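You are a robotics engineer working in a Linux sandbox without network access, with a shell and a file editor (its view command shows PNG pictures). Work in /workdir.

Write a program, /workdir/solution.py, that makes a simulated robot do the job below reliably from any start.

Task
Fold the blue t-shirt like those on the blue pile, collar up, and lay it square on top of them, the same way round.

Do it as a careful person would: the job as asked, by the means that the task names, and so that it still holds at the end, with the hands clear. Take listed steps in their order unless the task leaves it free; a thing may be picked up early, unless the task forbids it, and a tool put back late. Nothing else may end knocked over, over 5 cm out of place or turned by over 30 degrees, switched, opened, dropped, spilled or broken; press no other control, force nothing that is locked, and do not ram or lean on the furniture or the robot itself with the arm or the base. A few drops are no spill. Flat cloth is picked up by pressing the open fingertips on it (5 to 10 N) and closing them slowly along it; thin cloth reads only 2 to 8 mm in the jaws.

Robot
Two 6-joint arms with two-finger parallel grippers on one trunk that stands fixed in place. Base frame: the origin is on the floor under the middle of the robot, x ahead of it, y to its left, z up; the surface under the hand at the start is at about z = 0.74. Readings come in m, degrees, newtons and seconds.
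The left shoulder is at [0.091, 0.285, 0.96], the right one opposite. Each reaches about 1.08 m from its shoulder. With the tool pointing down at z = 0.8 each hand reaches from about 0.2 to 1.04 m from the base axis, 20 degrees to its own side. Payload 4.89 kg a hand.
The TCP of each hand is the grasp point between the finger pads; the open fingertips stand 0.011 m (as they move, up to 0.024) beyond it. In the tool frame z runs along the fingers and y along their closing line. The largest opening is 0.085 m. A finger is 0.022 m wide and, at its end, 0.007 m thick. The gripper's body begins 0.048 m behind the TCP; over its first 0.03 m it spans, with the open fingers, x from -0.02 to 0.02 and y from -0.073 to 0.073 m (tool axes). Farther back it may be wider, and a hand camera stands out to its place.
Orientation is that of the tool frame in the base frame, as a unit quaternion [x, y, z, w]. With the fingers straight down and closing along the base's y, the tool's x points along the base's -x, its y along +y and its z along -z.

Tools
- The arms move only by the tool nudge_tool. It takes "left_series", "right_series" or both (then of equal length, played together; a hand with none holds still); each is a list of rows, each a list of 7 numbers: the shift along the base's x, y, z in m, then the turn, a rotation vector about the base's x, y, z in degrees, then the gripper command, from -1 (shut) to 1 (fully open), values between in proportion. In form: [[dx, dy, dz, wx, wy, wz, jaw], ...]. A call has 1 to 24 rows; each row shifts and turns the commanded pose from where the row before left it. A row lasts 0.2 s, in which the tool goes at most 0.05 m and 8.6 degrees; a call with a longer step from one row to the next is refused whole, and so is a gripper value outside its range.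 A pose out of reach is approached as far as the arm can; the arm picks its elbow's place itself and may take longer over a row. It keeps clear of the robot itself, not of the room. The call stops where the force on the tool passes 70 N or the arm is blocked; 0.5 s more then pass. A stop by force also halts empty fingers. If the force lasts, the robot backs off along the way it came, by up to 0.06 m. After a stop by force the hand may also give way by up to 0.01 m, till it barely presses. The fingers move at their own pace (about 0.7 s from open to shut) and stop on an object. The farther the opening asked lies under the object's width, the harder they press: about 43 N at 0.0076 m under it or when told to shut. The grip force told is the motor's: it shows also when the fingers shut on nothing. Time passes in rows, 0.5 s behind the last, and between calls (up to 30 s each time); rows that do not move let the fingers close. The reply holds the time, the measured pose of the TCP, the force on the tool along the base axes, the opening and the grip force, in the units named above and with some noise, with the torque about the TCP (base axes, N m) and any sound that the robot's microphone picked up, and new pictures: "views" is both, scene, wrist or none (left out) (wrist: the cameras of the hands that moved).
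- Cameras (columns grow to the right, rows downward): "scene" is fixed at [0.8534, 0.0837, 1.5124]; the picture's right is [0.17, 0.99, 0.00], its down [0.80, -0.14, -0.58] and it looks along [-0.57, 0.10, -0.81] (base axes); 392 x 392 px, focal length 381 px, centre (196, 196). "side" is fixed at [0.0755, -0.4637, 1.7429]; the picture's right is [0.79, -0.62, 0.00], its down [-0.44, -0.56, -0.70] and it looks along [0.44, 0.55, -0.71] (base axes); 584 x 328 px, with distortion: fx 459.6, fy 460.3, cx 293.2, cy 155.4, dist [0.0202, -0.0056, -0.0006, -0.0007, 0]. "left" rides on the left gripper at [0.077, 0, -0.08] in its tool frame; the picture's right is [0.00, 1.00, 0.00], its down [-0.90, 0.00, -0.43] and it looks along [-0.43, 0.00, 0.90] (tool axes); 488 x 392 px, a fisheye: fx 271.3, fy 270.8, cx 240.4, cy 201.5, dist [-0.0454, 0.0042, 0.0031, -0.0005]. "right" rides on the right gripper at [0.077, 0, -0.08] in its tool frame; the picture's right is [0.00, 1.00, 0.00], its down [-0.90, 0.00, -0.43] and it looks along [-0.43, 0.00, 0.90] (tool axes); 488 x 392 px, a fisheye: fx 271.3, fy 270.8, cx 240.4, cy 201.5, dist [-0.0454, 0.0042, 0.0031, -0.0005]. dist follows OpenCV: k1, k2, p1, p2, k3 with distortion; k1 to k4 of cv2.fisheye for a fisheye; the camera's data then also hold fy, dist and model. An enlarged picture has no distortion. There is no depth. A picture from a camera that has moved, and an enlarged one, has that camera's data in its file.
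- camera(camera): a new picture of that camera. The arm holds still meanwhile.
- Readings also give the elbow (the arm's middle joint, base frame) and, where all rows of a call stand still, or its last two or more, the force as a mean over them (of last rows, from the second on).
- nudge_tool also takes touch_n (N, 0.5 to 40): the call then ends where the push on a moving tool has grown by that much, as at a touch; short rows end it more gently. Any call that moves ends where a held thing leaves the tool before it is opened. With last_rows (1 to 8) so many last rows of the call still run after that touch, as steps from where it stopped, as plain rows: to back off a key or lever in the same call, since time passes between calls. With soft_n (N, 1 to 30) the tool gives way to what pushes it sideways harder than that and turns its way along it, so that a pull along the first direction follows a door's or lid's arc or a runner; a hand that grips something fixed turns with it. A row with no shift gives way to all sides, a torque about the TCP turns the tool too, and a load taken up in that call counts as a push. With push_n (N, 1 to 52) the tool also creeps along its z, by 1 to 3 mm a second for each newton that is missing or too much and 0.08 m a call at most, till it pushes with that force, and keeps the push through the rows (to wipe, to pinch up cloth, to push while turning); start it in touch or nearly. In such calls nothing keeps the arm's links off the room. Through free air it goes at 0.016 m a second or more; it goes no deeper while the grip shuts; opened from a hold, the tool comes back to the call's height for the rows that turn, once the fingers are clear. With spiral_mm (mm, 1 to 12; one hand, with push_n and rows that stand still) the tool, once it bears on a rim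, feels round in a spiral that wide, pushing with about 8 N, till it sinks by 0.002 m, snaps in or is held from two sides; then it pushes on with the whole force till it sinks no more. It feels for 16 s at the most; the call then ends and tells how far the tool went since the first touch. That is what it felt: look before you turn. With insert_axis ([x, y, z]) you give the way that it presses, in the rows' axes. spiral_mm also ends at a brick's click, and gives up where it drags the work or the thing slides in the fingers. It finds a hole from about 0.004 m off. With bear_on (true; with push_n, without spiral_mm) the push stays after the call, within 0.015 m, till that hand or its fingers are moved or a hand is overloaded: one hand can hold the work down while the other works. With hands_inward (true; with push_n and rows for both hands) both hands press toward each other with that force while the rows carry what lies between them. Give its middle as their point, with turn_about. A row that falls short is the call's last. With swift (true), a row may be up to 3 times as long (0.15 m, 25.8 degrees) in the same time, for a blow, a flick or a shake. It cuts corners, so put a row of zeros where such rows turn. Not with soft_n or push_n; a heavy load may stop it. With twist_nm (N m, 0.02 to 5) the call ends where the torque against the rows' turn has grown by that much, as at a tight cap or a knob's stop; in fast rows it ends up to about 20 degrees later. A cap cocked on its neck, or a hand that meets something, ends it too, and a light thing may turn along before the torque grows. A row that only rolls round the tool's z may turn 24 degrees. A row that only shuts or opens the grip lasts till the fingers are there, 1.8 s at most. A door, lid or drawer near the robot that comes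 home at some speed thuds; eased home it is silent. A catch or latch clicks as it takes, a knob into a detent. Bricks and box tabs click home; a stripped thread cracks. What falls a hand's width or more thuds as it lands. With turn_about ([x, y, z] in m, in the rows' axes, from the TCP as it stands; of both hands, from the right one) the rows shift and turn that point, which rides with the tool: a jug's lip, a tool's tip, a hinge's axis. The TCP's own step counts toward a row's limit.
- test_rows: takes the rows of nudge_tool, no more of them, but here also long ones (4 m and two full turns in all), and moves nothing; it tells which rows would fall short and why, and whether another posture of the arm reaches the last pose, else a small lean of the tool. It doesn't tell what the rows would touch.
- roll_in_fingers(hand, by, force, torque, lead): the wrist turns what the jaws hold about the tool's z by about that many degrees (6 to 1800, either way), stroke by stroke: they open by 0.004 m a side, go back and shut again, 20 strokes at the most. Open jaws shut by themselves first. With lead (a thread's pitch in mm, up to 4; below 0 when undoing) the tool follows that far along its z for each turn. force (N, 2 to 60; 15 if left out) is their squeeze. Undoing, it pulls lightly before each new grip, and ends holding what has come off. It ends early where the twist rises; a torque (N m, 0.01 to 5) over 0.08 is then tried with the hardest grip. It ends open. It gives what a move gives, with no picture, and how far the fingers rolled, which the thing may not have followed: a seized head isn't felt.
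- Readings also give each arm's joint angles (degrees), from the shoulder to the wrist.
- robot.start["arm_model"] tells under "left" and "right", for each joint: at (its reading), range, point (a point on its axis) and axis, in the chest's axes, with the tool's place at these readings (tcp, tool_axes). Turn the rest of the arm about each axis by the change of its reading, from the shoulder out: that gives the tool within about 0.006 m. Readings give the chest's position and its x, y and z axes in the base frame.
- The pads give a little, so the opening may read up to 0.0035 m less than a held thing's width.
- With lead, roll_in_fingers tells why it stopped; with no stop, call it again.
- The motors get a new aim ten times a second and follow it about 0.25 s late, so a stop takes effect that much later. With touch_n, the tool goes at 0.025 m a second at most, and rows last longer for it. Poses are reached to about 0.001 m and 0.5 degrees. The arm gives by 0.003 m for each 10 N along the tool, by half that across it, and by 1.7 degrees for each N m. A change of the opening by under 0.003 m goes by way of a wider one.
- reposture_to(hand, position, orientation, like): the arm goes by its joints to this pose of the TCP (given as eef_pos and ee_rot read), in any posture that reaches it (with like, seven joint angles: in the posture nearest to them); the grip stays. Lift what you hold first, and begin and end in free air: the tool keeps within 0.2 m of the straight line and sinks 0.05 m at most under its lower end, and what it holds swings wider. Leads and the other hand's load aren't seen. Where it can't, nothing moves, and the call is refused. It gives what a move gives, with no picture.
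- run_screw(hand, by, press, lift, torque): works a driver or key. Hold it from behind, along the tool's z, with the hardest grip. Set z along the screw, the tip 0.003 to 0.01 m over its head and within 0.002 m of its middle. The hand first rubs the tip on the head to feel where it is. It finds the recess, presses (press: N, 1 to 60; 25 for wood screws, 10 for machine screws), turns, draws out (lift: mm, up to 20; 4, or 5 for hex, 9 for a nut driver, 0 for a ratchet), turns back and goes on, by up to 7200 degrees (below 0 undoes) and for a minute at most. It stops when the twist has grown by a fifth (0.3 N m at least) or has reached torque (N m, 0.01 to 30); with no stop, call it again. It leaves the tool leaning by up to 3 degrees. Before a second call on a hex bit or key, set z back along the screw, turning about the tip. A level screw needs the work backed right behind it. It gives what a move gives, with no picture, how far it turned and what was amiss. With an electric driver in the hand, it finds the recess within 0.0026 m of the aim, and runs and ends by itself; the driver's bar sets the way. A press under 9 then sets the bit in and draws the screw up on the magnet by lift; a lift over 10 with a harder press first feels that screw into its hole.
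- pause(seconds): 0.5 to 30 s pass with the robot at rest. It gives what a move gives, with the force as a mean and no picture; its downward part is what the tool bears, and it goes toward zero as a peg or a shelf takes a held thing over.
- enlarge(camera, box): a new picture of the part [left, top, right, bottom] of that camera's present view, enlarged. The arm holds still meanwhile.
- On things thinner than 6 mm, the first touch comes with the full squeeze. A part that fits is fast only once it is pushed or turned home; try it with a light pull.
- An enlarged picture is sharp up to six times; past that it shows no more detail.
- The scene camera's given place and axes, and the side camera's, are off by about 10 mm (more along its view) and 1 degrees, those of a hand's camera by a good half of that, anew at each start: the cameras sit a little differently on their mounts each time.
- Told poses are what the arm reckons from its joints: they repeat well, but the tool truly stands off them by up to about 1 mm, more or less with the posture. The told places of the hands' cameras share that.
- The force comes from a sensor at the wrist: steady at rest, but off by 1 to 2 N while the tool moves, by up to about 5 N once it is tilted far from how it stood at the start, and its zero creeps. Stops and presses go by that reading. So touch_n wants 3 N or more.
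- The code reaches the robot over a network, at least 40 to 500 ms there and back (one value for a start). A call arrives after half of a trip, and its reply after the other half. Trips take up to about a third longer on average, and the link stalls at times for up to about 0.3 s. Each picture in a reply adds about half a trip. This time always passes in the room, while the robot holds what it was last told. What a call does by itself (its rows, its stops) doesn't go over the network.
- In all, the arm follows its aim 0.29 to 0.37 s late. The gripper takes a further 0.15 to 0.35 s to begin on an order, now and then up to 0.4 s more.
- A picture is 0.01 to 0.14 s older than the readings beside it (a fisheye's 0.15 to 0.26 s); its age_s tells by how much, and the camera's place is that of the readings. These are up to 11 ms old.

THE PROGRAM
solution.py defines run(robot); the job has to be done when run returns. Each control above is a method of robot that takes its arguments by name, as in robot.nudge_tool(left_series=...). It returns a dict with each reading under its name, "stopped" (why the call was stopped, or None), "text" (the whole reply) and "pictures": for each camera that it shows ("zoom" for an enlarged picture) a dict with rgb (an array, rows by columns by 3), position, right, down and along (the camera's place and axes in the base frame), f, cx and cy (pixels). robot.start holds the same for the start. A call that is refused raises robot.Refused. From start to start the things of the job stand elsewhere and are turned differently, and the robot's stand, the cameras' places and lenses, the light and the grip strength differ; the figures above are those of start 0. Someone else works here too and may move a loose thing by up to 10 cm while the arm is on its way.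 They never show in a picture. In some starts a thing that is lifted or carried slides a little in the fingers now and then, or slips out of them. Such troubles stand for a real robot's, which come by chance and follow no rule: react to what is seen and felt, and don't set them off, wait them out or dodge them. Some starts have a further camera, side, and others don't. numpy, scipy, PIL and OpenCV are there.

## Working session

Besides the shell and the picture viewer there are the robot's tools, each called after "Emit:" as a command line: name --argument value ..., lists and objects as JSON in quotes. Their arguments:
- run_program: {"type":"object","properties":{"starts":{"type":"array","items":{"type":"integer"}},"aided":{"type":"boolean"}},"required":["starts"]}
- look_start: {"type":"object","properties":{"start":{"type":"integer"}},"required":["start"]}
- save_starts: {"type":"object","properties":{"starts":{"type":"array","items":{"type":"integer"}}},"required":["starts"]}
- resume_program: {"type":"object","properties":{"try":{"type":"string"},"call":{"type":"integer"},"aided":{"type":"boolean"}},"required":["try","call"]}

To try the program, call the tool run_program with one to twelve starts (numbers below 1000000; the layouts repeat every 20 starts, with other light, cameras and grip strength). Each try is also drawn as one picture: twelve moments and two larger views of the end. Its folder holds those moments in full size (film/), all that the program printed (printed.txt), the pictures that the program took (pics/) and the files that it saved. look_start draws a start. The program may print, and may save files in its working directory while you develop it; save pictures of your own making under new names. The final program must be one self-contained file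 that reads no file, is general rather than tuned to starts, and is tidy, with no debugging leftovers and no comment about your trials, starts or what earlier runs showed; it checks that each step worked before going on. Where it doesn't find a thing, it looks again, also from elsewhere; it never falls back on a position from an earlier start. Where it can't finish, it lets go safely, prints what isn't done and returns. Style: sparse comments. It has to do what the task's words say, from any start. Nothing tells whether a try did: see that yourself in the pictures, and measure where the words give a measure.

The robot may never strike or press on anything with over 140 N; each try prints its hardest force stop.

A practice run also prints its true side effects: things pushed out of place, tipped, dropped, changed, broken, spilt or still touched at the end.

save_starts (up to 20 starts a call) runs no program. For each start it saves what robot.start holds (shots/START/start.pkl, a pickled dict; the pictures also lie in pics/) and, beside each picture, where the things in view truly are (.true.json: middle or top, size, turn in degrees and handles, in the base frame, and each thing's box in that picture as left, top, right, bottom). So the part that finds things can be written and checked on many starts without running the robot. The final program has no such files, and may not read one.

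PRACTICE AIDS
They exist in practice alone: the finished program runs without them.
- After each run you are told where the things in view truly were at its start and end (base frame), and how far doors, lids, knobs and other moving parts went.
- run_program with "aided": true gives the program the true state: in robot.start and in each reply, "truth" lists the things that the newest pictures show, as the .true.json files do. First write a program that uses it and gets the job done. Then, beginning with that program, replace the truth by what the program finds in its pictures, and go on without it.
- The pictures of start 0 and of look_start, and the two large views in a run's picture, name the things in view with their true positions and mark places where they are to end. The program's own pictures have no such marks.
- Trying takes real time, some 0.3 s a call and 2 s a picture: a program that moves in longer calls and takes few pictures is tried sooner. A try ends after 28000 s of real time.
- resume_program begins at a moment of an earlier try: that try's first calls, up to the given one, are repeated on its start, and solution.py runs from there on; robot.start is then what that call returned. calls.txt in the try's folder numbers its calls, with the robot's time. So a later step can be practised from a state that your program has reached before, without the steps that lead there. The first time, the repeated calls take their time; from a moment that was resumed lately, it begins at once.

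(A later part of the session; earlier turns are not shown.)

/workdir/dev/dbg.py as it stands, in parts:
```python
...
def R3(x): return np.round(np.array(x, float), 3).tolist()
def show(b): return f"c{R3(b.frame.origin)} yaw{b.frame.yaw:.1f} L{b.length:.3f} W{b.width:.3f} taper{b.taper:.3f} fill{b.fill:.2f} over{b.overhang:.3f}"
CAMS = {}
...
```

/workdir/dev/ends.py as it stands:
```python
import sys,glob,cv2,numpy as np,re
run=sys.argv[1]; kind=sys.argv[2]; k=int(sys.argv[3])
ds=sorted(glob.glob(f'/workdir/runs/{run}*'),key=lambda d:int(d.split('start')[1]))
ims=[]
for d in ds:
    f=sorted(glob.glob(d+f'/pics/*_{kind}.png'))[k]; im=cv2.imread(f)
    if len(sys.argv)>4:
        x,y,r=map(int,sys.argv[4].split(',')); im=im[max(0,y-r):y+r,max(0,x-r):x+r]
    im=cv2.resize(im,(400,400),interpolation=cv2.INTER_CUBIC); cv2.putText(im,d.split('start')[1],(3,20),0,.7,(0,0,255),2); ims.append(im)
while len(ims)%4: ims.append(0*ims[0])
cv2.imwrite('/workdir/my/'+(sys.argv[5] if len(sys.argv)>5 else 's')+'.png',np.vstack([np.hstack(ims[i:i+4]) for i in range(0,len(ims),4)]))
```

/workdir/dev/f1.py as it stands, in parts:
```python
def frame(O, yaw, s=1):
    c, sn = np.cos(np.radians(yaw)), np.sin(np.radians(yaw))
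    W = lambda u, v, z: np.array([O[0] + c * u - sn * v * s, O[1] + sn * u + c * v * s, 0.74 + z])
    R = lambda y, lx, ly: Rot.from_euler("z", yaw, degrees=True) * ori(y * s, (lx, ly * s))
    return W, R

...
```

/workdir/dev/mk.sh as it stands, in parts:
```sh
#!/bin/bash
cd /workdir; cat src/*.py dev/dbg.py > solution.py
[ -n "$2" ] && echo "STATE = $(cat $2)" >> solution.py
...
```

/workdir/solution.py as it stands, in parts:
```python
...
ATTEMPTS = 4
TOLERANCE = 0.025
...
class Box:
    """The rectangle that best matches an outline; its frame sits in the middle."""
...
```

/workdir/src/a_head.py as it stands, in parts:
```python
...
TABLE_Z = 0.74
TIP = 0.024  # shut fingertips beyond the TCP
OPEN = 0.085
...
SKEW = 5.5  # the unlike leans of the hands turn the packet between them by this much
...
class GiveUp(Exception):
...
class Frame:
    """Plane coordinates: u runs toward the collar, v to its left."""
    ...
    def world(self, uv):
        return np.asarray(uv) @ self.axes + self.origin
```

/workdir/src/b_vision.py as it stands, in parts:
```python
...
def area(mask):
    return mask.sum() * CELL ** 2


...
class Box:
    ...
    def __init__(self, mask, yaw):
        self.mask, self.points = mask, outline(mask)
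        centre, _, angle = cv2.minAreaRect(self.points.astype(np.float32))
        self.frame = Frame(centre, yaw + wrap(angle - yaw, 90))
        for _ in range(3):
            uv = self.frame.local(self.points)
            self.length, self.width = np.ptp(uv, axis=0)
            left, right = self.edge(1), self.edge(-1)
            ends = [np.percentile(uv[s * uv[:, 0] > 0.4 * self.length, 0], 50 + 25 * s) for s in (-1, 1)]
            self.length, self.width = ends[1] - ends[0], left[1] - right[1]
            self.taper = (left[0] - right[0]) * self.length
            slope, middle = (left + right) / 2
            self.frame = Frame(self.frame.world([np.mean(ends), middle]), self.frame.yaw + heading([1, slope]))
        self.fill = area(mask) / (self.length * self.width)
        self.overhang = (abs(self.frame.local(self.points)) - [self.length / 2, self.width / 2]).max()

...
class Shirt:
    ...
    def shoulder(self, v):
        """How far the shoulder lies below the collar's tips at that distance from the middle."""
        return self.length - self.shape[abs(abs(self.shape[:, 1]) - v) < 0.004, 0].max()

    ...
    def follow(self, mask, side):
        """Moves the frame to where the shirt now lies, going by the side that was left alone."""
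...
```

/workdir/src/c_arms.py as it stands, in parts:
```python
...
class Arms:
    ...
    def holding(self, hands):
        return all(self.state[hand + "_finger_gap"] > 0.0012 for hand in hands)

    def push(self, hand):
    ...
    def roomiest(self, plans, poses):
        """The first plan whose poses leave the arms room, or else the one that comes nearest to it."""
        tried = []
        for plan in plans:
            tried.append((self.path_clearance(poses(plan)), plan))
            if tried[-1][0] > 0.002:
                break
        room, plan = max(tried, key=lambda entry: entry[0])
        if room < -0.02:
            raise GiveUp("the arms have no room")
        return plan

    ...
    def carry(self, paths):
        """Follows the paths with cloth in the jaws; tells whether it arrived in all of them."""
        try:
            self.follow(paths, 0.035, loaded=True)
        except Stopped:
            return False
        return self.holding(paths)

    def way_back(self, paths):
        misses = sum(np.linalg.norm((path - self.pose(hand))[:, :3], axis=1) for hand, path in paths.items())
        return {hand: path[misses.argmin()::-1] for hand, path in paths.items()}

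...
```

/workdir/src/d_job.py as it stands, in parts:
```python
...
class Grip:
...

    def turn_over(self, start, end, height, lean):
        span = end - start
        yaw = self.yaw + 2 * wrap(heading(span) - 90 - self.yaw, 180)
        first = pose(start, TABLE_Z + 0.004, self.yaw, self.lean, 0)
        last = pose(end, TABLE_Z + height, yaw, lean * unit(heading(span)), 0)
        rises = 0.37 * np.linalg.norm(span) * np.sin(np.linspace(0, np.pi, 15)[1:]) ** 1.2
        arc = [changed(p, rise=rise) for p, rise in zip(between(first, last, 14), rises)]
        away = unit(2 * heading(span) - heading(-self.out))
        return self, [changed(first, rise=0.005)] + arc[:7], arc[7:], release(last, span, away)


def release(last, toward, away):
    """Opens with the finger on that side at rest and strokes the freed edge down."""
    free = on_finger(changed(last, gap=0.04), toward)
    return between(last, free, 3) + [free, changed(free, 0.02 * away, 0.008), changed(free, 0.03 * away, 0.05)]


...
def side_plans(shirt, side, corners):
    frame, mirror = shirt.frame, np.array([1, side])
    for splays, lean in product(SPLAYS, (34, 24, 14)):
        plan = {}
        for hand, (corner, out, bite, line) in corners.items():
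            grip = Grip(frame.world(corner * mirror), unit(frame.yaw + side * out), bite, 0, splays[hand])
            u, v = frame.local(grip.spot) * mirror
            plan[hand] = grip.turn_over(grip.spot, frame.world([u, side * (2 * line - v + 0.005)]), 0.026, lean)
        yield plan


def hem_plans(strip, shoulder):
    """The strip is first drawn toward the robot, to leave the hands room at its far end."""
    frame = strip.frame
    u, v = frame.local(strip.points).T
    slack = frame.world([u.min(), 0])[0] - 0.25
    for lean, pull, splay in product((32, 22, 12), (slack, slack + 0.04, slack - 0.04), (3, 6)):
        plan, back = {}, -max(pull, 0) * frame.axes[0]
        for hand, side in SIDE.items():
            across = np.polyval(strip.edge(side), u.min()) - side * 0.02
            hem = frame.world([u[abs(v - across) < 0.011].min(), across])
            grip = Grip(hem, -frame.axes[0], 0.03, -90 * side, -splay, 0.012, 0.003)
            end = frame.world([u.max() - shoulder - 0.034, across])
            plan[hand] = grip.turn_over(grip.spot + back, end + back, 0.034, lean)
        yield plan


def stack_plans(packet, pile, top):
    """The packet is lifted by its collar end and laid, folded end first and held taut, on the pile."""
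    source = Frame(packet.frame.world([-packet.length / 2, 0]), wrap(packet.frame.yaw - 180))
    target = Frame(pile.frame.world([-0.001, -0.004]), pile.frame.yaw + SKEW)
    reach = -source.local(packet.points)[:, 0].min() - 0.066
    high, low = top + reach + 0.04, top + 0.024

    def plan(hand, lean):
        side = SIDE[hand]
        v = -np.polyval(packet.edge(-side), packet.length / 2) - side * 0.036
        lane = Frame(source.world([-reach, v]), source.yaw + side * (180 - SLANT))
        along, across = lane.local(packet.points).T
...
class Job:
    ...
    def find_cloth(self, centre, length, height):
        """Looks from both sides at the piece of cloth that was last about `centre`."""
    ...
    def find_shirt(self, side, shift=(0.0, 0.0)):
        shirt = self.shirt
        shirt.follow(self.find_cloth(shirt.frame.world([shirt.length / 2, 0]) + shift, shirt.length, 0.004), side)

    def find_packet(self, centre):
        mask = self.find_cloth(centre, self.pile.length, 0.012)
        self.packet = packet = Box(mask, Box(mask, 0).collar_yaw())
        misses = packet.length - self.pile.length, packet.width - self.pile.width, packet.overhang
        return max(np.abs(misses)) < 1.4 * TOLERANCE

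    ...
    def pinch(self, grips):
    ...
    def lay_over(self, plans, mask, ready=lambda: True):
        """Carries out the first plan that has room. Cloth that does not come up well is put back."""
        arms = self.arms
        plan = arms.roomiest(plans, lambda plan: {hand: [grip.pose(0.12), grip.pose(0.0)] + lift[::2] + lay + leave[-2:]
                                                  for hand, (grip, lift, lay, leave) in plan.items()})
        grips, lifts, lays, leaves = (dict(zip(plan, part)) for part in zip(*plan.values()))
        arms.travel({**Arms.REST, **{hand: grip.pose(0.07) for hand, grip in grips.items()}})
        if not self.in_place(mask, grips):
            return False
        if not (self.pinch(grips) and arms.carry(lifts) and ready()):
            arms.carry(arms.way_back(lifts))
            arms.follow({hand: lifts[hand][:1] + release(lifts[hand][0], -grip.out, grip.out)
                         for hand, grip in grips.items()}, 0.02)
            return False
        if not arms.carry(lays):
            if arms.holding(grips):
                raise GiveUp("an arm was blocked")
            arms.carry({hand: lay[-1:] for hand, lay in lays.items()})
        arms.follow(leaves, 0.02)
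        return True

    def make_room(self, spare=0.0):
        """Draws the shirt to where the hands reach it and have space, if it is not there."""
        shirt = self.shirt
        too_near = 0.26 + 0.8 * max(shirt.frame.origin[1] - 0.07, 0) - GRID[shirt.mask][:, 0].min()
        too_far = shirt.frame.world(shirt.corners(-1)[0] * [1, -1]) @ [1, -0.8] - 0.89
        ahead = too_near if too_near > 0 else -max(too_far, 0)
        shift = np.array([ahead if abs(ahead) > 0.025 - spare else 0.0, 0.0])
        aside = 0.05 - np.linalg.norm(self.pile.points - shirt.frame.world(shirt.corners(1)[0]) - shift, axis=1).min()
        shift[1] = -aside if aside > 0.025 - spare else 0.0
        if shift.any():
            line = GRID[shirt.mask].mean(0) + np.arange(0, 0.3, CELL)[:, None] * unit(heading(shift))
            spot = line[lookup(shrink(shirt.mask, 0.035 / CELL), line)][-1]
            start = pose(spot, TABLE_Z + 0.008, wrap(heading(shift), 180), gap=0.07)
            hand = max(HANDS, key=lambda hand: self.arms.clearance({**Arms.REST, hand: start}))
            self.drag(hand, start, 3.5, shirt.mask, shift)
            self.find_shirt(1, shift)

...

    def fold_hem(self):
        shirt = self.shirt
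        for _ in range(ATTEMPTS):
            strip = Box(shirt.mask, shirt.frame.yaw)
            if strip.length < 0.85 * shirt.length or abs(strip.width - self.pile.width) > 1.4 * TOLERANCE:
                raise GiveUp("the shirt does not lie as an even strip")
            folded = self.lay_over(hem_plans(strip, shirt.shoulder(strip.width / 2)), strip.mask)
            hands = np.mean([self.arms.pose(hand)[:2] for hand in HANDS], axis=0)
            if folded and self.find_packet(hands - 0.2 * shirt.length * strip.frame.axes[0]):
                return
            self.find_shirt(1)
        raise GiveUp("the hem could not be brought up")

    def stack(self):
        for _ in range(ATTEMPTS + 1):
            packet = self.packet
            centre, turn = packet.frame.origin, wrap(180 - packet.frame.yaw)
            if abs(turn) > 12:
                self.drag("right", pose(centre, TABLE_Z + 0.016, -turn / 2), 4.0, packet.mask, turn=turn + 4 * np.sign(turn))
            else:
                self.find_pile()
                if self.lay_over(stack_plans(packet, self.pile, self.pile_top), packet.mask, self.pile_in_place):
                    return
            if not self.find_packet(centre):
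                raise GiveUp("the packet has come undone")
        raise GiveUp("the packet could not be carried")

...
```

```bash
cd /workdir; grep -oh "g[0-9.]*/[1-9][0-9]" runs/027_*/log.txt runs/028_*/log.txt | sed 's/g//; s/\/.*//' | sort -n | awk '{c[int($1)]++} END {for (k in c) print k, c[k]}' | sort -n; cat runs/029_start5/log.txt | cut -c1-220 | sed -n 40,90p
```

```text
2 142
3 175
4 41
5 10
6 78
7 110
8 17
[58.1|297] n2 l:[0.274, 0.113, 0.749][-85, -4, 2] F[0.6, 0.3] g42.0/0 r:[0.286, -0.028, 0.749][95, -4, -3] F[0.4, 0.2] g42.4/0 
[59.7|312] n5P l:[0.275, 0.113, 0.741][-85, -5, 2] F[0.2, 3.3] g42.4/0 r:[0.286, -0.028, 0.741][95, -4, -4] F[-1.0, 5.8] g42.4/0 
[61.4|330] n5P l:[0.275, 0.113, 0.741][-85, -5, 2] F[0.8, 6.5] g42.4/0 r:[0.286, -0.028, 0.74][95, -4, -4] F[-0.6, 8.6] g42.4/1 
[63.4|367] n7P l:[0.294, 0.114, 0.744][-85, -9, 3] F[-0.5, 4.9] g3.2/40 r:[0.306, -0.027, 0.744][95, -8, -4] F[0.7, 4.7] g4.0/36 
[66.5|443] n12 l:[0.452, 0.129, 0.891][-85, 16, 2] F[-0.2, 1.2] g3.2/40 r:[0.465, -0.013, 0.89][95, 16, 0] F[0.0, -0.2] g4.0/35 
FIRE ('slip', 3, 'lay', 'left', 3)
[67.8|471] n3 l:[0.53, 0.134, 0.863][-85, 22, 3] F[-0.2, 0.8] g3.2/40 r:[0.542, -0.007, 0.864][95, 23, 1] F[-0.8, 0.0] g3.6/34 
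[71.2|527] n8 l:[0.539, 0.136, 0.887][-85, 22, 3] F[-0.4, 1.2] g0.0/31 
   TRUTH {'corners': [[0.444, 0.15, 0.751], [0.453, -0.039, 0.752], [0.685, -0.012, 0.746], [0.667, 0.169, 0.748]], 'top_z': 0.884, 'own_corners': [[0.564, 0.017, 0.873], [0.605, 0.082, 0.756], [0.597, 0.024, 0.758], [0.
[73.2|573] n5 l:[0.632, 0.144, 0.774][-85, 32, 3] F[0.1, 1.4] g0.0/32 r:[0.645, 0.002, 0.774][95, 32, 3] F[-0.6, 0.1] g3.6/35 
[75.6|610] n9 l:[0.644, 0.145, 0.833][-85, 32, 3] F[0.2, 0.9] g40.4/0 r:[0.655, 0.004, 0.833][95, 32, 3] F[-1.1, 0.1] g40.0/0 
[79.6|615] n16 l:[0.58, 0.182, 0.98][0, 8, 0] F[0.0, 0.1] g85.2/0 r:[0.58, -0.049, 0.98][0, 8, 0] F[0.0, -0.3] g85.2/0 
   TRUTH {'corners': [[0.447, 0.123, 0.756], [0.501, -0.056, 0.748], [0.71, 0.007, 0.745], [0.662, 0.183, 0.747]], 'top_z': 0.794, 'own_corners': [[0.662, 0.042, 0.751], [0.616, 0.088, 0.755], [0.619, 0.029, 0.755], [0.5
packet True c[0.582, 0.064] yaw15.5 L0.230 W0.185 taper-0.004 fill1.00 over0.008
DUMP s3 79.6
[83.4|623] n14 l:[0.5, 0.279, 1.02][0, 0, 0] F[-0.7, 0.4] g85.2/0 r:[0.582, 0.064, 0.836][-82, 0, 0] F[0.1, -0.3] g85.2/0 
   TRUTH {'corners': [[0.447, 0.123, 0.756], [0.501, -0.056, 0.748], [0.71, 0.007, 0.745], [0.662, 0.183, 0.747]], 'top_z': 0.794, 'own_corners': [[0.662, 0.042, 0.751], [0.616, 0.088, 0.755], [0.619, 0.029, 0.755], [0.5
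[84.8|630] n3 r:[0.582, 0.065, 0.756][-82, 0, 0] F[-0.1, 0.4] g85.2/0 
[86.4|658] n5P r:[0.582, 0.065, 0.748][-82, 0, 0] F[-0.2, 0.0] g85.2/0 
[88.1|680] n5P r:[0.582, 0.065, 0.741][-82, 0, 0] F[0.3, 0.5] g85.2/0 
[89.7|704] n5P r:[0.582, 0.065, 0.735][-82, 0, 0] F[-0.9, 2.9] g85.2/1 
[95.3|800] n24P r:[0.583, 0.065, 0.735][80, 0, 0] F[-0.2, 4.3] g85.6/1 
[96.1|812] n1P r:[0.583, 0.065, 0.735][86, 0, 0] F[-1.0, 3.9] g85.6/2 
[97.5|827] n4 r:[0.582, 0.065, 0.793][87, 0, 0] F[0.0, -1.1] g85.2/0 
[101.4|831] n16 l:[0.602, 0.179, 0.98][0, 8, 0] F[-0.1, 0.8] g85.2/0 r:[0.602, -0.051, 0.98][0, 8, 0] F[-0.3, -0.2] g85.2/0 
   TRUTH {'corners': [[0.471, -0.02, 0.748], [0.693, -0.03, 0.757], [0.703, 0.155, 0.749], [0.482, 0.161, 0.746]], 'top_z': 0.789, 'own_corners': [[0.515, 0.113, 0.75], [0.543, 0.054, 0.755], [0.561, 0.112, 0.755], [0.56
packet True c[0.585, 0.066] yaw177.3 L0.235 W0.185 taper-0.004 fill1.00 over0.007
DUMP s4 101.4
[104.3|837] n10 l:[0.459, 0.447, 0.984][0, 18, -5] F[-0.6, 0.8] g85.2/0 r:[0.45, -0.18, 1.02][0, 0, 0] F[0.2, -0.3] g85.2/0 
   TRUTH {'corners': [[0.471, -0.02, 0.748], [0.693, -0.03, 0.757], [0.703, 0.155, 0.749], [0.482, 0.161, 0.746]], 'top_z': 0.789, 'own_corners': [[0.515, 0.113, 0.75], [0.543, 0.054, 0.755], [0.561, 0.112, 0.755], [0.56
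pile c[0.439, 0.457] yaw15.5 L0.212 W0.177 taper0.013 fill0.99 over0.006
[110.9|845] n24 l:[0.517, 0.15, 0.859][-155, -3, 6] F[0.0, 0.6] g57.1/0 r:[0.509, -0.012, 0.861][149, -3, -6] F[-0.3, -0.4] g61.2/0 
[112.0|847] n2 l:[0.516, 0.15, 0.802][-155, -3, 6] F[-0.3, 0.8] g57.1/0 r:[0.509, -0.012, 0.801][149, -3, -6] F[0.4, 0.3] g61.2/0 
   TRUTH {'corners': [[0.471, -0.02, 0.748], [0.693, -0.03, 0.757], [0.703, 0.155, 0.749], [0.482, 0.161, 0.746]], 'top_z': 0.789, 'own_corners': [[0.515, 0.113, 0.75], [0.543, 0.054, 0.755], [0.561, 0.112, 0.755], [0.56
[113.3|854] n2 l:[0.517, 0.15, 0.748][-155, -3, 7] F[0.4, 1.0] g57.1/0 r:[0.508, -0.012, 0.748][149, -3, -6] F[0.1, 0.0] g61.2/0 
[115.0|876] n5P l:[0.518, 0.149, 0.741][-155, -3, 7] F[0.8, 1.4] g57.1/0 r:[0.509, -0.011, 0.739][149, -3, -6] F[0.3, 6.1] g61.6/2 
[116.6|901] n5P l:[0.518, 0.149, 0.74][-155, -3, 7] F[0.2, 5.6] g57.6/1 r:[0.509, -0.011, 0.739][149, -3, -6] F[0.4, 6.2] g61.6/2 
[119.7|945] n7P l:[0.528, 0.128, 0.746][-155, -9, 19] F[1.0, 5.1] g6.0/30 r:[0.522, 0.011, 0.746][149, -11, -18] F[1.3, 2.5] g4.8/42 
[125.1|1029] n24 l:[0.693, 0.137, 0.998][-84, 4, 54] F[2.4, 1.4] g5.6/29 r:[0.689, 0.006, 1.0][83, -1, -60] F[-0.1, -1.7] g4.3/42 
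[130.5|1105] n24 l:[0.445, 0.352, 0.998][-7, 10, -16] F[-1.0, 0.0] g5.6/28 r:[0.477, 0.217, 0.999][49, 20, -43] F[-0.9, -0.8] g4.3/42 
[132.4|1135] n6 l:[0.305, 0.472, 0.998][-7, 10, -16] F[-1.5, 0.2] g5.6/28 r:[0.358, 0.336, 0.999][49, 20, -43] F[-0.3, -0.9] g4.3/42 
   TRUTH {'corners': [[0.194, 0.451, 0.883], [0.34, 0.306, 0.987], [0.404, 0.377, 1.007], [0.333, 0.533, 0.8]], 'top_z': 1.025, 'own_corners': [[0.329, 0.477, 0.98], [0.326, 0.533, 0.791], [0.385, 0.377, 0.897], [0.315, 
[135.8|1193] n12 l:[0.469, 0.542, 0.808][-7, 10, -16] F[-1.9, 0.0] g5.6/28 r:[0.52, 0.406, 0.809][49, 20, -43] F[-0.7, -0.2] g4.3/42 
   TRUTH {'corners': [[0.298, 0.524, 0.766], [0.384, 0.348, 0.793], [0.548, 0.401, 0.817], [0.499, 0.542, 0.807]], 'top_z': 0.858, 'own_corners': [[0.492, 0.54, 0.791], [0.326, 0.524, 0.766], [0.449, 0.391, 0.782], [0.41
DUMP s5 135.8
[140.3|1257] n19 l:[0.475, 0.598, 0.863][-7, 10, -24] F[-1.5, 0.2] g34.8/0 r:[0.539, 0.388, 0.869][49, 20, -43] F[-0.3, -1.0] g35.2/0 
DUMP s6 140.3
[144.4|1263] n17 l:[0.463, 0.463, 0.969][16, 25, 7] F[0.6, 1.0] g85.2/0 r:[0.45, -0.18, 1.021][0, 0, 0] F[0.7, -0.4] g85.2/0 
ZOOM {'position': [0.4402, 0.4554, 1.0961], 'right': [-0.2688, 0.9632, 0.0035], 'down': [0.9632, 0.2688, 0.0017], 'along': [0.0007, 0.0039, -1.0], 'f': 432.5, 'cx': 221.4, 'cy': 247.3, 'age_s': 0.192} (488, 488, 3)
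   ALL {'name': 'blue t-shirt', 'centre': [0.416, 0.462, 0.797], 'corners': [[0.298, 0.523, 0.766], [0.39, 0.343, 0.8], [0.559, 0.402, 0.802], [0.459, 0.592, 0.768]], 'top_z': 0.847, 'own_corners': [[0.488, 0.544, 0.783]
   ALL {'name': 'folded blue t-shirt', 'centre': [0.442, 0.458, 0.771], 'size': [0.189, 0.229, 0.021], 'yaw': -75.0, 'tilt': 0, 'foot_top_z': [0.761, 0.782]}
```

```bash
cd /workdir; for d in runs/02[6789]_*; do echo -n "$(basename $d) "; grep -B3 "DUMP s5" $d/log.txt | grep "^\[" | tail -1 | grep -o "F\[[^]]*\] g[0-9.]*" | tr '\n' ' '; echo; done
```

```text
026_start11 F[-8.7, 0.5] g7.1 F[7.3, 0.2] g7.6 
026_start12 F[-9.5, 1.3] g7.6 F[9.0, 0.4] g6.4 
026_start13 F[-9.3, 0.9] g7.7 F[11.6, -1.1] g6.7 
026_start14 F[-5.2, 0.8] g7.6 F[7.3, -2.6] g5.3 
026_start15 F[-14.1, 2.4] g7.6 F[16.4, -1.6] g6.9 
026_start16 F[-14.3, -1.6] g7.0 F[13.2, -2.6] g6.7 
026_start17 F[-6.8, 0.5] g7.2 F[7.1, 0.3] g4.9 
026_start18 F[-6.6, 0.6] g7.2 F[8.1, -0.5] g6.4 
026_start19 F[-6.3, 0.1] g7.5 F[6.5, 0.1] g7.5 
026_start2 F[-8.7, 0.5] g7.0 F[6.5, 1.0] g7.0 
026_start5 F[-8.2, 0.6] g7.2 F[6.7, -0.9] g5.3 
026_start7 F[-12.4, 2.8] g6.8 F[14.0, 0.1] g4.8 
027_start1 F[-5.5, -2.4] g6.4 F[6.3, 1.8] g7.2 
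027_start10 F[-10.9, 2.2] g6.7 F[12.4, 1.3] g3.8 
027_start11 F[-6.6, 0.5] g7.1 F[6.2, 0.7] g7.6 
027_start12 F[-8.7, 0.8] g7.2 F[9.3, -1.1] g7.2 
027_start14 F[-9.3, 0.9] g7.6 F[11.2, -2.7] g7.6 
027_start15 F[-5.7, 0.8] g7.6 F[8.9, 0.9] g7.1 
027_start16 F[-16.2, -0.7] g7.0 F[13.9, -3.3] g6.7 
027_start17 F[-4.8, 0.6] g7.6 F[5.5, 0.6] g6.5 
027_start18 F[-6.0, 0.3] g6.8 F[7.1, -0.5] g6.4 
027_start3 F[-6.1, 0.4] g6.4 F[8.1, -3.1] g6.4 
027_start8 F[-6.8, 2.3] g7.5 F[7.8, 1.9] g6.1 
027_start9 F[-6.1, 2.5] g6.8 F[6.7, 0.6] g5.2 
028_start100 F[-4.2, 0.4] g6.4 F[4.1, -1.3] g5.2 
028_start1222 F[-9.6, 1.2] g7.2 F[7.5, -0.2] g4.4 
028_start20015 F[-9.7, 1.7] g8.1 F[8.6, -4.6] g7.6 
028_start333336 F[-10.6, 0.8] g7.7 F[11.5, -0.1] g6.8 
028_start3344 F[-6.2, -0.1] g7.2 F[6.2, -0.7] g8.0 
028_start45 F[-3.7, 0.0] g7.3 F[3.1, -0.3] g6.5 
028_start470 F[-12.3, -0.5] g8.0 F[7.8, -1.5] g6.8 
028_start5666 F[-7.1, 0.7] g8.1 F[6.9, 1.1] g7.2 
028_start61212 F[-10.0, 0.9] g7.0 F[9.3, 1.3] g7.0 
028_start707 F[-5.4, 0.6] g7.6 F[3.2, -1.4] g6.3 
028_start8813 F[-6.7, 0.4] g7.2 F[2.3, -0.1] g4.4 
028_start919 F[-8.1, 1.3] g7.3 F[9.1, -1.9] g6.3 
029_start0 
029_start1 F[-4.7, -1.1] g7.2 F[3.5, 1.6] g4.8 
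029_start11 F[-9.6, 0.5] g7.1 F[8.6, 0.1] g6.9 
029_start14 F[-2.5, 0.1] g7.6 F[5.2, -1.8] g6.4 
029_start18 F[-8.9, 0.8] g7.6 F[10.7, -0.4] g7.6 
029_start19 F[-7.5, 0.5] g7.5 F[7.7, 0.8] g7.5 
029_start3 F[-8.7, 0.4] g7.6 F[10.6, -3.0] g7.3 
029_start4 F[-5.9, 0.4] g7.0 F[6.2, -1.3] g5.1 
029_start5 F[-1.9, 0.0] g5.6 F[-0.7, -0.2] g4.3 
029_start6 F[-3.3, -0.4] g7.2 F[3.5, -1.4] g6.4 
029_start8 
029_start9 F[-12.1, 1.8] g8.0 F[11.7, -0.2] g7.2 
```

```bash
cd /workdir; cp -r src old/src_030; python3 - <<'E'
import re
def sub(f,a,b):
    s=open(f).read(); assert s.count(a)==1,(f,a); open(f,'w').write(s.replace(a,b))
c='src/c_arms.py'; d='src/d_job.py'; b='src/b_vision.py'
sub(c,'''        return all(self.state[hand + "_finger_gap"] > 0.0012 for hand in hands)
''','''        return all(0.0012 < self.state[hand + "_finger_gap"] < 0.016 for hand in hands)

    def blocked(self):
        stop = self.state["stopped"]
        return bool(stop) and "left the tool" not in stop
''')
sub(c,'if room < -0.02:','if room < -0.012:')
sub(d,'def turn_over(self, start, end, height, lean):\n','def turn_over(self, start, end, height, lean, committed):\n        """An arc of 14 poses; cloth that slips before the `committed` one is taken back."""\n')
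sub(d,'+ arc[:7], arc[7:], release','+ arc[:committed], arc[committed:], release')
sub(d,'0.005)]), 0.026, lean)','0.005)]), 0.026, lean, 7)')
sub(d,'end + back, 0.034, lean)','end + back, 0.034, lean, 12)')
sub(d,'[0] - 0.25\n','[0] - HEM_X\n')
sub('src/a_head.py','TIP = 0.024','HEM_X = 0.25\nTIP = 0.024')
sub(d,'Frame(pile.frame.world([-0.001, -0.004]), pile.frame.yaw + SKEW)','Frame(pile.frame.origin, pile.frame.yaw + SKEW)')
s=open(d).read()
i=s.index('        if not (self.pinch(grips) and'); j=s.index('    def make_room')
s=s[:i]+'''        if self.pinch(grips) and arms.carry(lifts) and ready() and (arms.carry(lays) or not arms.blocked()):
            arms.follow({hand: lays[hand][-1:] + leaves[hand] for hand in grips}, 0.02)
            return True
        blocked = arms.blocked()
        arms.carry(arms.way_back({hand: lifts[hand] + lays[hand] for hand in grips}))
        arms.follow({hand: lifts[hand][:1] + release(lifts[hand][0], -grip.out, grip.out)
                     for hand, grip in grips.items()}, 0.02)
        if blocked:
            raise GiveUp("an arm was blocked")
        return False

'''+s[j:]
i=s.index('            folded = self.lay_over(hem_plans'); j=s.index('                return\n            self.find_shirt(1)')
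s=s[:i]+'''            self.lay_over(hem_plans(strip, shirt.shoulder(strip.width / 2)), strip.mask)
            if self.find_packet(strip.frame.world([HEM_X + 0.75 * strip.length - strip.frame.origin[0], 0])):
'''+s[j:]
open(d,'w').write(s)
sub(b,'            self.taper = (left[0] - right[0]) * self.length\n','')
sub(b,'        self.fill = area(mask) / (self.length * self.width)\n','')
sub('dev/dbg.py',' taper{b.taper:.3f} fill{b.fill:.2f}','')
E
cat src/*.py > solution.py; python3 -m pyflakes solution.py; python3 -m py_compile solution.py; awk 'length>125' solution.py; grep -n "taper\|\.fill" solution.py; wc solution.py
python3 - <<'E'
import re
s=open('/workdir/solution.py').read()
for n in set(re.findall(r'def (\w+)',s))|set(re.findall(r'^([A-Z_]+) =',s,re.M))|set(re.findall(r'self\.(\w+)',s)):
    if len(re.findall(r'\b'+n+r'\b',s))<2: print('unused',n)
E
for d in runs/028_*; do grep "^packet" $d/log.txt | head -1;  grep "^strip" $d/log.txt | head -1; done
```

```text
  948  5538 45076 solution.py
unused run
packet True c[0.59, 0.14] yaw1.1 L0.223 W0.177 taper0.017 fill1.00 over0.008
strip c[0.531, 0.141] yaw-1.4 L0.432 W0.175 taper-0.001 fill1.01 over0.008
packet True c[0.582, 0.033] yaw5.4 L0.222 W0.186 taper0.000 fill0.99 over0.008
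strip c[0.477, 0.03] yaw1.8 L0.431 W0.183 taper-0.005 fill1.01 over0.008
packet True c[0.58, 0.107] yaw0.2 L0.224 W0.185 taper0.004 fill0.99 over0.008
strip c[0.503, 0.109] yaw1.0 L0.430 W0.183 taper-0.003 fill1.01 over0.008
packet True c[0.579, 0.014] yaw9.0 L0.217 W0.183 taper-0.004 fill0.99 over0.006
strip c[0.473, 0.007] yaw5.4 L0.432 W0.180 taper-0.006 fill1.01 over0.007
packet True c[0.583, 0.027] yaw7.4 L0.229 W0.184 taper-0.001 fill1.00 over0.007
strip c[0.484, 0.017] yaw6.3 L0.434 W0.183 taper-0.003 fill1.01 over0.008
packet True c[0.58, 0.068] yaw6.1 L0.224 W0.185 taper0.009 fill0.99 over0.006
strip c[0.482, 0.059] yaw6.0 L0.433 W0.182 taper-0.000 fill1.01 over0.009
packet True c[0.585, 0.018] yaw0.5 L0.222 W0.186 taper0.001 fill1.00 over0.006
strip c[0.494, 0.019] yaw-0.9 L0.433 W0.185 taper-0.004 fill1.01 over0.009
packet True c[0.585, 0.031] yaw2.3 L0.221 W0.181 taper0.012 fill1.00 over0.008
strip c[0.509, 0.031] yaw2.9 L0.434 W0.179 taper0.005 fill1.01 over0.009
packet True c[0.583, 0.106] yaw4.3 L0.224 W0.187 taper0.002 fill1.00 over0.007
strip c[0.603, 0.106] yaw3.5 L0.434 W0.185 taper-0.001 fill1.01 over0.009
packet True c[0.576, 0.009] yaw-0.1 L0.224 W0.185 taper0.002 fill0.99 over0.008
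strip c[0.473, 0.013] yaw-1.6 L0.433 W0.184 taper-0.007 fill1.01 over0.009
packet True c[0.566, 0.035] yaw0.9 L0.213 W0.188 taper0.017 fill1.00 over0.007
strip c[0.462, 0.033] yaw0.7 L0.432 W0.182 taper-0.007 fill1.01 over0.009
packet True c[0.586, 0.134] yaw3.5 L0.228 W0.180 taper0.007 fill0.99 over0.008
strip c[0.558, 0.13] yaw2.5 L0.434 W0.179 taper0.003 fill1.01 over0.009
python3.13: No module named pyflakes
```

```bash
cd /workdir; python3 - <<'E'
d='src/d_job.py'; s=open(d).read()
i=s.index('    def fold_hem'); j=s.index('    def stack(self)')
s=s[:i]+'''    def fold_hem(self):
        shirt = self.shirt
        strip = Box(shirt.mask, shirt.frame.yaw)
        for _ in range(ATTEMPTS):
            if strip.length < 0.85 * shirt.length or abs(strip.width - self.pile.width) > 1.4 * TOLERANCE:
                raise GiveUp("the shirt does not lie as an even strip")
            self.lay_over(hem_plans(strip, shirt.shoulder(strip.width / 2)), strip.mask)
            middle = strip.frame.world([HEM_X + strip.length / 2 - strip.frame.origin[0], 0])
            strip = Box(self.find_cloth(middle, shirt.length, 0.004), strip.frame.yaw)
            if strip.length < 0.7 * shirt.length and self.find_packet(strip.frame.origin):
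                return
        raise GiveUp("the hem could not be brought up")

'''+s[j:]
open(d,'w').write(s)
E
cat src/*.py > solution.py; python3 -m py_compile solution.py; python3 dev/t7.py 2>&1 | tail -22
```

```text
0.314 0 [[10.0, 0.0], [20.0, -43.0]] 3 -8 46 [51. 18. 25.] 133 104
0.375 1 [[25.0, -8.0], [20.0, -43.0]] 7 -8 39 [62. 49. 25.] 152 91
0.197 2 [[10.0, -30.0], [20.0, -43.0]] 6 -8 9 [26. 21. 14.] 109 51
0.354 3 [[10.0, -16.0], [0.0, -52.0]] 11 -8 15 [82. 80. 25.] 54 83
0.253 4 [[10.0, -16.0], [20.0, -43.0]] 8 -8 10 [37. 19. 14.] 39 77
0.255 5 [[10.0, -16.0], [20.0, -43.0]] 10 -8 27 [36. 19. 15.] 79 85
0.287 6 [[10.0, -16.0], [20.0, -43.0]] 11 -8 17 [53. 43. 25.] 134 66
0.252 7 [[10.0, -16.0], [20.0, -43.0]] 11 -8 6 [17. 21.  8.] 64 64
0.267 8 [[25.0, -8.0], [20.0, -43.0]] 4 -8 23 [25. 25. 18.] 134 82
0.321 9 [[-10.0, -16.0], [20.0, -43.0]] 6 -8 8 [86. 71. 25.] 107 62
0.186 10 [[10.0, -24.0], [20.0, -43.0]] 11 -8 12 [21. 22. 13.] 117 61
0.285 11 [[10.0, -24.0], [20.0, -43.0]] 6 -8 4 [40. 44. 25.] 111 58
0.379 12 [[10.0, -8.0], [0.0, -52.0]] 4 -8 27 [66. 53. 25.] 81 87
0.247 13 [[10.0, -24.0], [20.0, -43.0]] 10 -8 11 [14. 12.  0.] 52 58
0.304 14 [[10.0, 0.0], [20.0, -43.0]] 5 -8 42 [68. 56. 25.] 135 100
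0.242 15 [[40.0, -24.0], [38.0, -36.0]] 11 -8 81 [46. 25. 25.] 171 116
0.246 16 [[-10.0, -24.0], [20.0, -43.0]] 3 -8 2 [25. 14.  5.] 68 42
0.193 17 [[10.0, -16.0], [20.0, -43.0]] 10 -8 10 [22. 28. 15.] 24 81
0.328 18 [[10.0, -8.0], [20.0, -43.0]] 11 -8 32 [81. 77. 25.] 153 85
0.338 19 [[10.0, 0.0], [20.0, -43.0]] 3 -8 46 [71. 40. 25.] 130 102
```

Emit:
run_program --starts '[1001,2203,3408,4609,5811,7014,8216,9417,10618,11813,13002,14210]'

```text
start 1001: the program ran to its end; ended at 203 s after 88 calls; force stops 0; side effects: none; picture: runs/031_start1001/film.png
truly, at the start (base frame, m): blue t-shirt middle [0.607, 0.122, 0.742], its own corners (two of the hem, then the upper outer ends) [[0.376, -0.046, 0.742], [0.375, 0.287, 0.742], [0.721, 0.375, 0.743], [0.723, -0.13, 0.743]], the middle of its top edge [0.81, 0.123, 0.742], 100% lying open; folded blue t-shirt middle [0.454, 0.545, 0.771], turned -88.0 degrees; white order tray middle [0.5, -0.285, 0.76], turned -90.0 degrees; folded blue t-shirt middle [0.464, 0.55, 0.75], turned -91.0 degrees
truly, at the end (base frame, m): blue t-shirt middle [0.451, 0.552, 0.793], its own corners (two of the hem, then the upper outer ends) [[0.539, 0.567, 0.79], [0.552, 0.497, 0.798], [0.479, 0.596, 0.791], [0.461, 0.514, 0.793]], the middle of its top edge [0.555, 0.56, 0.792], 28% lying open; white order tray middle [0.5, -0.285, 0.76], turned -90.0 degrees; folded blue t-shirt middle [0.454, 0.545, 0.771], turned -88.0 degrees; folded blue t-shirt middle [0.464, 0.55, 0.75], turned -91.0 degrees
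The shirt lies folded on the pile.

start 2203: the program ran to its end; ended at 167 s after 88 calls; force stops 0; side effects: none; picture: runs/031_start2203/film.png
truly, at the start (base frame, m): blue t-shirt middle [0.592, 0.057, 0.742], its own corners (two of the hem, then the upper outer ends) [[0.368, -0.119, 0.742], [0.354, 0.213, 0.742], [0.696, 0.314, 0.743], [0.718, -0.19, 0.743]], the middle of its top edge [0.795, 0.066, 0.742], 100% lying open; folded blue t-shirt middle [0.571, 0.452, 0.771], turned -82.0 degrees; white order tray middle [0.5, -0.335, 0.76], turned -90.0 degrees; folded blue t-shirt middle [0.582, 0.463, 0.75], turned -84.0 degrees
truly, at the end (base frame, m): blue t-shirt middle [0.573, 0.452, 0.793], its own corners (two of the hem, then the upper outer ends) [[0.66, 0.483, 0.79], [0.678, 0.429, 0.786], [0.599, 0.508, 0.791], [0.601, 0.399, 0.796]], the middle of its top edge [0.686, 0.463, 0.782], 27% lying open; folded blue t-shirt middle [0.571, 0.452, 0.771], turned -82.0 degrees; white order tray middle [0.5, -0.335, 0.76], turned -90.0 degrees; folded blue t-shirt middle [0.582, 0.463, 0.75], turned -84.0 degrees
The shirt lies folded on the pile.

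start 3408: the program ran to its end; ended at 197 s after 89 calls; force stops 0; side effects: none; picture: runs/031_start3408/film.png
truly, at the start (base frame, m): blue t-shirt middle [0.499, 0.003, 0.742], its own corners (two of the hem, then the upper outer ends) [[0.267, -0.163, 0.742], [0.268, 0.17, 0.742], [0.614, 0.255, 0.743], [0.614, -0.25, 0.743]], the middle of its top edge [0.702, 0.003, 0.742], 100% lying open; folded blue t-shirt middle [0.455, 0.395, 0.771], turned -96.0 degrees; white order tray middle [0.45, -0.385, 0.76], turned -90.0 degrees; folded blue t-shirt middle [0.465, 0.392, 0.75], turned -98.0 degrees
truly, at the end (base frame, m): blue t-shirt middle [0.451, 0.397, 0.793], its own corners (two of the hem, then the upper outer ends) [[0.541, 0.405, 0.79], [0.546, 0.349, 0.789], [0.483, 0.444, 0.791], [0.462, 0.354, 0.795]], the middle of its top edge [0.554, 0.39, 0.789], 27% lying open; folded blue t-shirt middle [0.455, 0.395, 0.771], turned -96.0 degrees; folded blue t-shirt middle [0.465, 0.392, 0.75], turned -98.0 degrees; white order tray middle [0.45, -0.386, 0.76], turned -90.0 degrees
The shirt lies folded on the pile.

start 4609: the program ran to its end; ended at 187 s after 95 calls; force stops 0; side effects: none; picture: runs/031_start4609/film.png
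truly, at the start (base frame, m): blue t-shirt middle [0.562, 0.012, 0.742], its own corners (two of the hem, then the upper outer ends) [[0.342, -0.169, 0.742], [0.32, 0.163, 0.742], [0.661, 0.271, 0.743], [0.693, -0.233, 0.743]], the middle of its top edge [0.764, 0.024, 0.742], 100% lying open; white order tray middle [0.45, -0.385, 0.76], turned -90.0 degrees; folded blue t-shirt middle [0.47, 0.42, 0.771], turned -86.0 degrees; folded blue t-shirt middle [0.483, 0.427, 0.75], turned -88.0 degrees
truly, at the end (base frame, m): blue t-shirt middle [0.462, 0.432, 0.794], its own corners (two of the hem, then the upper outer ends) [[0.533, 0.478, 0.79], [0.548, 0.354, 0.791], [0.49, 0.472, 0.788], [0.461, 0.399, 0.794]], the middle of its top edge [0.569, 0.44, 0.783], 27% lying open; folded blue t-shirt middle [0.47, 0.42, 0.771], turned -86.0 degrees; folded blue t-shirt middle [0.483, 0.427, 0.75], turned -88.0 degrees; white order tray middle [0.45, -0.385, 0.76], turned -90.0 degrees
The shirt lies folded on the pile.

start 5811: the program ran to its end; ended at 201 s after 90 calls; force stops 0; side effects: none; picture: runs/031_start5811/film.png
truly, at the start (base frame, m): blue t-shirt middle [0.521, 0.037, 0.742], its own corners (two of the hem, then the upper outer ends) [[0.285, -0.124, 0.742], [0.294, 0.209, 0.742], [0.642, 0.286, 0.743], [0.629, -0.218, 0.743]], the middle of its top edge [0.724, 0.032, 0.742], 100% lying open; white order tray middle [0.45, -0.385, 0.76], turned -90.0 degrees; folded blue t-shirt middle [0.401, 0.429, 0.771], turned -79.0 degrees; folded blue t-shirt middle [0.411, 0.441, 0.75], turned -81.0 degrees
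truly, at the end (base frame, m): blue t-shirt middle [0.4, 0.432, 0.793], its own corners (two of the hem, then the upper outer ends) [[0.479, 0.47, 0.79], [0.503, 0.402, 0.79], [0.415, 0.468, 0.789], [0.417, 0.4, 0.794]], the middle of its top edge [0.51, 0.454, 0.782], 28% lying open; folded blue t-shirt middle [0.401, 0.429, 0.771], turned -79.0 degrees; folded blue t-shirt middle [0.411, 0.441, 0.75], turned -81.0 degrees; white order tray middle [0.45, -0.385, 0.76], turned -90.0 degrees
The shirt lies folded on the pile.

start 7014: the program ran to its end; ended at 191 s after 90 calls; force stops 0; side effects: none; picture: runs/031_start7014/film.png
truly, at the start (base frame, m): blue t-shirt middle [0.543, 0.017, 0.742], its own corners (two of the hem, then the upper outer ends) [[0.32, -0.16, 0.742], [0.304, 0.173, 0.742], [0.646, 0.275, 0.743], [0.67, -0.229, 0.743]], the middle of its top edge [0.746, 0.027, 0.742], 100% lying open; folded blue t-shirt middle [0.382, 0.373, 0.771], turned -82.0 degrees; white order tray middle [0.45, -0.385, 0.76], turned -90.0 degrees; folded blue t-shirt middle [0.393, 0.383, 0.75], turned -85.0 degrees
truly, at the end (base frame, m): blue t-shirt middle [0.378, 0.382, 0.794], its own corners (two of the hem, then the upper outer ends) [[0.459, 0.426, 0.788], [0.475, 0.343, 0.789], [0.403, 0.423, 0.787], [0.4, 0.343, 0.798]], the middle of its top edge [0.489, 0.399, 0.783], 27% lying open; folded blue t-shirt middle [0.382, 0.373, 0.771], turned -82.0 degrees; folded blue t-shirt middle [0.393, 0.383, 0.75], turned -85.0 degrees; white order tray middle [0.45, -0.385, 0.76], turned -90.0 degrees
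The shirt lies folded on the pile.

start 8216: the program ran to its end; ended at 174 s after 91 calls; force stops 0; side effects: none; picture: runs/031_start8216/film.png
truly, at the start (base frame, m): blue t-shirt middle [0.49, 0.008, 0.742], its own corners (two of the hem, then the upper outer ends) [[0.272, -0.175, 0.742], [0.246, 0.157, 0.742], [0.585, 0.269, 0.743], [0.624, -0.234, 0.743]], the middle of its top edge [0.692, 0.024, 0.742], 100% lying open; folded blue t-shirt middle [0.512, 0.444, 0.771], turned -89.0 degrees; folded blue t-shirt middle [0.522, 0.447, 0.75], turned -92.0 degrees; white order tray middle [0.45, -0.385, 0.76], turned -90.0 degrees
truly, at the end (base frame, m): blue t-shirt middle [0.507, 0.456, 0.795], its own corners (two of the hem, then the upper outer ends) [[0.585, 0.494, 0.789], [0.608, 0.41, 0.789], [0.521, 0.494, 0.794], [0.494, 0.422, 0.791]], the middle of its top edge [0.608, 0.434, 0.783], 26% lying open; folded blue t-shirt middle [0.512, 0.444, 0.771], turned -89.0 degrees; folded blue t-shirt middle [0.522, 0.447, 0.75], turned -92.0 degrees; white order tray middle [0.45, -0.385, 0.76], turned -90.0 degrees
The shirt lies folded on the pile.

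start 9417: the program ran to its end; ended at 235 s after 127 calls; force stops 0; side effects: none; picture: runs/031_start9417/film.png
truly, at the start (base frame, m): blue t-shirt middle [0.431, 0.026, 0.742], its own corners (two of the hem, then the upper outer ends) [[0.193, -0.131, 0.742], [0.207, 0.202, 0.742], [0.556, 0.273, 0.743], [0.535, -0.231, 0.743]], the middle of its top edge [0.634, 0.017, 0.742], 100% lying open; folded blue t-shirt middle [0.497, 0.395, 0.771], turned -70.0 degrees; folded blue t-shirt middle [0.506, 0.404, 0.75], turned -72.0 degrees; white order tray middle [0.4, -0.385, 0.76], turned -90.0 degrees
truly, at the end (base frame, m): blue t-shirt middle [0.49, 0.397, 0.793], its own corners (two of the hem, then the upper outer ends) [[0.572, 0.463, 0.791], [0.6, 0.387, 0.793], [0.495, 0.425, 0.786], [0.505, 0.369, 0.791]], the middle of its top edge [0.586, 0.439, 0.793], 28% lying open; folded blue t-shirt middle [0.497, 0.396, 0.771], turned -70.0 degrees; folded blue t-shirt middle [0.505, 0.405, 0.75], turned -72.0 degrees; white order tray middle [0.4, -0.385, 0.76], turned -90.0 degrees
The shirt lies folded on the pile.

start 10618: the program ran to its end; ended at 182 s after 88 calls; force stops 0; side effects: none; picture: runs/031_start10618/film.png
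truly, at the start (base frame, m): blue t-shirt middle [0.562, 0.029, 0.742], its own corners (two of the hem, then the upper outer ends) [[0.333, -0.141, 0.742], [0.328, 0.192, 0.742], [0.673, 0.283, 0.743], [0.681, -0.221, 0.743]], the middle of its top edge [0.765, 0.033, 0.742], 100% lying open; folded blue t-shirt middle [0.432, 0.392, 0.771], turned -107.0 degrees; white order tray middle [0.45, -0.385, 0.76], turned -90.0 degrees; folded blue t-shirt middle [0.441, 0.393, 0.75], turned -109.0 degrees
truly, at the end (base frame, m): blue t-shirt middle [0.424, 0.394, 0.794], its own corners (two of the hem, then the upper outer ends) [[0.503, 0.397, 0.79], [0.487, 0.316, 0.79], [0.442, 0.425, 0.787], [0.419, 0.354, 0.793]], the middle of its top edge [0.53, 0.363, 0.783], 28% lying open; folded blue t-shirt middle [0.432, 0.392, 0.771], turned -107.0 degrees; folded blue t-shirt middle [0.441, 0.393, 0.75], turned -109.0 degrees; white order tray middle [0.45, -0.385, 0.76], turned -90.0 degrees
The shirt lies folded on the pile.

start 11813: the program ran to its end; ended at 175 s after 89 calls; force stops 0; side effects: none; picture: runs/031_start11813/film.png
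truly, at the start (base frame, m): blue t-shirt middle [0.48, 0.037, 0.742], its own corners (two of the hem, then the upper outer ends) [[0.25, -0.131, 0.742], [0.247, 0.202, 0.742], [0.592, 0.29, 0.743], [0.597, -0.214, 0.743]], the middle of its top edge [0.683, 0.039, 0.742], 100% lying open; folded blue t-shirt middle [0.52, 0.424, 0.771], turned -78.0 degrees; folded blue t-shirt middle [0.531, 0.436, 0.75], turned -81.0 degrees; white order tray middle [0.45, -0.385, 0.76], turned -90.0 degrees
truly, at the end (base frame, m): blue t-shirt middle [0.52, 0.425, 0.794], its own corners (two of the hem, then the upper outer ends) [[0.612, 0.462, 0.788], [0.632, 0.396, 0.794], [0.522, 0.475, 0.791], [0.539, 0.381, 0.803]], the middle of its top edge [0.601, 0.432, 0.787], 26% lying open; folded blue t-shirt middle [0.52, 0.424, 0.771], turned -78.0 degrees; folded blue t-shirt middle [0.531, 0.436, 0.75], turned -81.0 degrees; white order tray middle [0.45, -0.385, 0.76], turned -90.0 degrees
The shirt lies folded on the pile.

start 13002: the program ran to its end; ended at 196 s after 97 calls; force stops 0; side effects: none; picture: runs/031_start13002/film.png
truly, at the start (base frame, m): blue t-shirt middle [0.434, 0.031, 0.742], its own corners (two of the hem, then the upper outer ends) [[0.208, -0.143, 0.742], [0.197, 0.19, 0.742], [0.541, 0.287, 0.743], [0.557, -0.217, 0.743]], the middle of its top edge [0.637, 0.038, 0.742], 100% lying open; white order tray middle [0.4, -0.385, 0.76], turned -90.0 degrees; folded blue t-shirt middle [0.353, 0.444, 0.771], turned -84.0 degrees; folded blue t-shirt middle [0.365, 0.453, 0.75], turned -86.0 degrees
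truly, at the end (base frame, m): blue t-shirt middle [0.348, 0.449, 0.793], its own corners (two of the hem, then the upper outer ends) [[0.434, 0.489, 0.791], [0.448, 0.418, 0.79], [0.38, 0.495, 0.792], [0.346, 0.414, 0.795]], the middle of its top edge [0.46, 0.458, 0.783], 28% lying open; folded blue t-shirt middle [0.353, 0.444, 0.771], turned -84.0 degrees; white order tray middle [0.4, -0.385, 0.76], turned -90.0 degrees; folded blue t-shirt middle [0.365, 0.453, 0.75], turned -86.0 degrees
The shirt lies folded on the pile.

start 14210: the program ran to its end; ended at 195 s after 97 calls; force stops 0; side effects: none; picture: runs/031_start14210/film.png
truly, at the start (base frame, m): blue t-shirt middle [0.42, 0.02, 0.742], its own corners (two of the hem, then the upper outer ends) [[0.186, -0.143, 0.742], [0.191, 0.19, 0.742], [0.539, 0.27, 0.743], [0.531, -0.234, 0.743]], the middle of its top edge [0.623, 0.017, 0.742], 100% lying open; folded blue t-shirt middle [0.377, 0.427, 0.771], turned -83.0 degrees; white order tray middle [0.4, -0.385, 0.76], turned -90.0 degrees; folded blue t-shirt middle [0.389, 0.436, 0.75], turned -86.0 degrees
truly, at the end (base frame, m): blue t-shirt middle [0.364, 0.442, 0.794], its own corners (two of the hem, then the upper outer ends) [[0.446, 0.489, 0.792], [0.463, 0.391, 0.788], [0.378, 0.47, 0.786], [0.357, 0.415, 0.795]], the middle of its top edge [0.475, 0.452, 0.783], 28% lying open; folded blue t-shirt middle [0.377, 0.427, 0.771], turned -83.0 degrees; folded blue t-shirt middle [0.389, 0.436, 0.75], turned -86.0 degrees; white order tray middle [0.4, -0.385, 0.76], turned -90.0 degrees
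The shirt lies folded on the pile.
```

```bash
cd /workdir; cp -r src old/src_031; cp solution.py old/solution_031.py; python3 dev/ends.py 031 left -1 240,185,125
```

```text
(no output)
```

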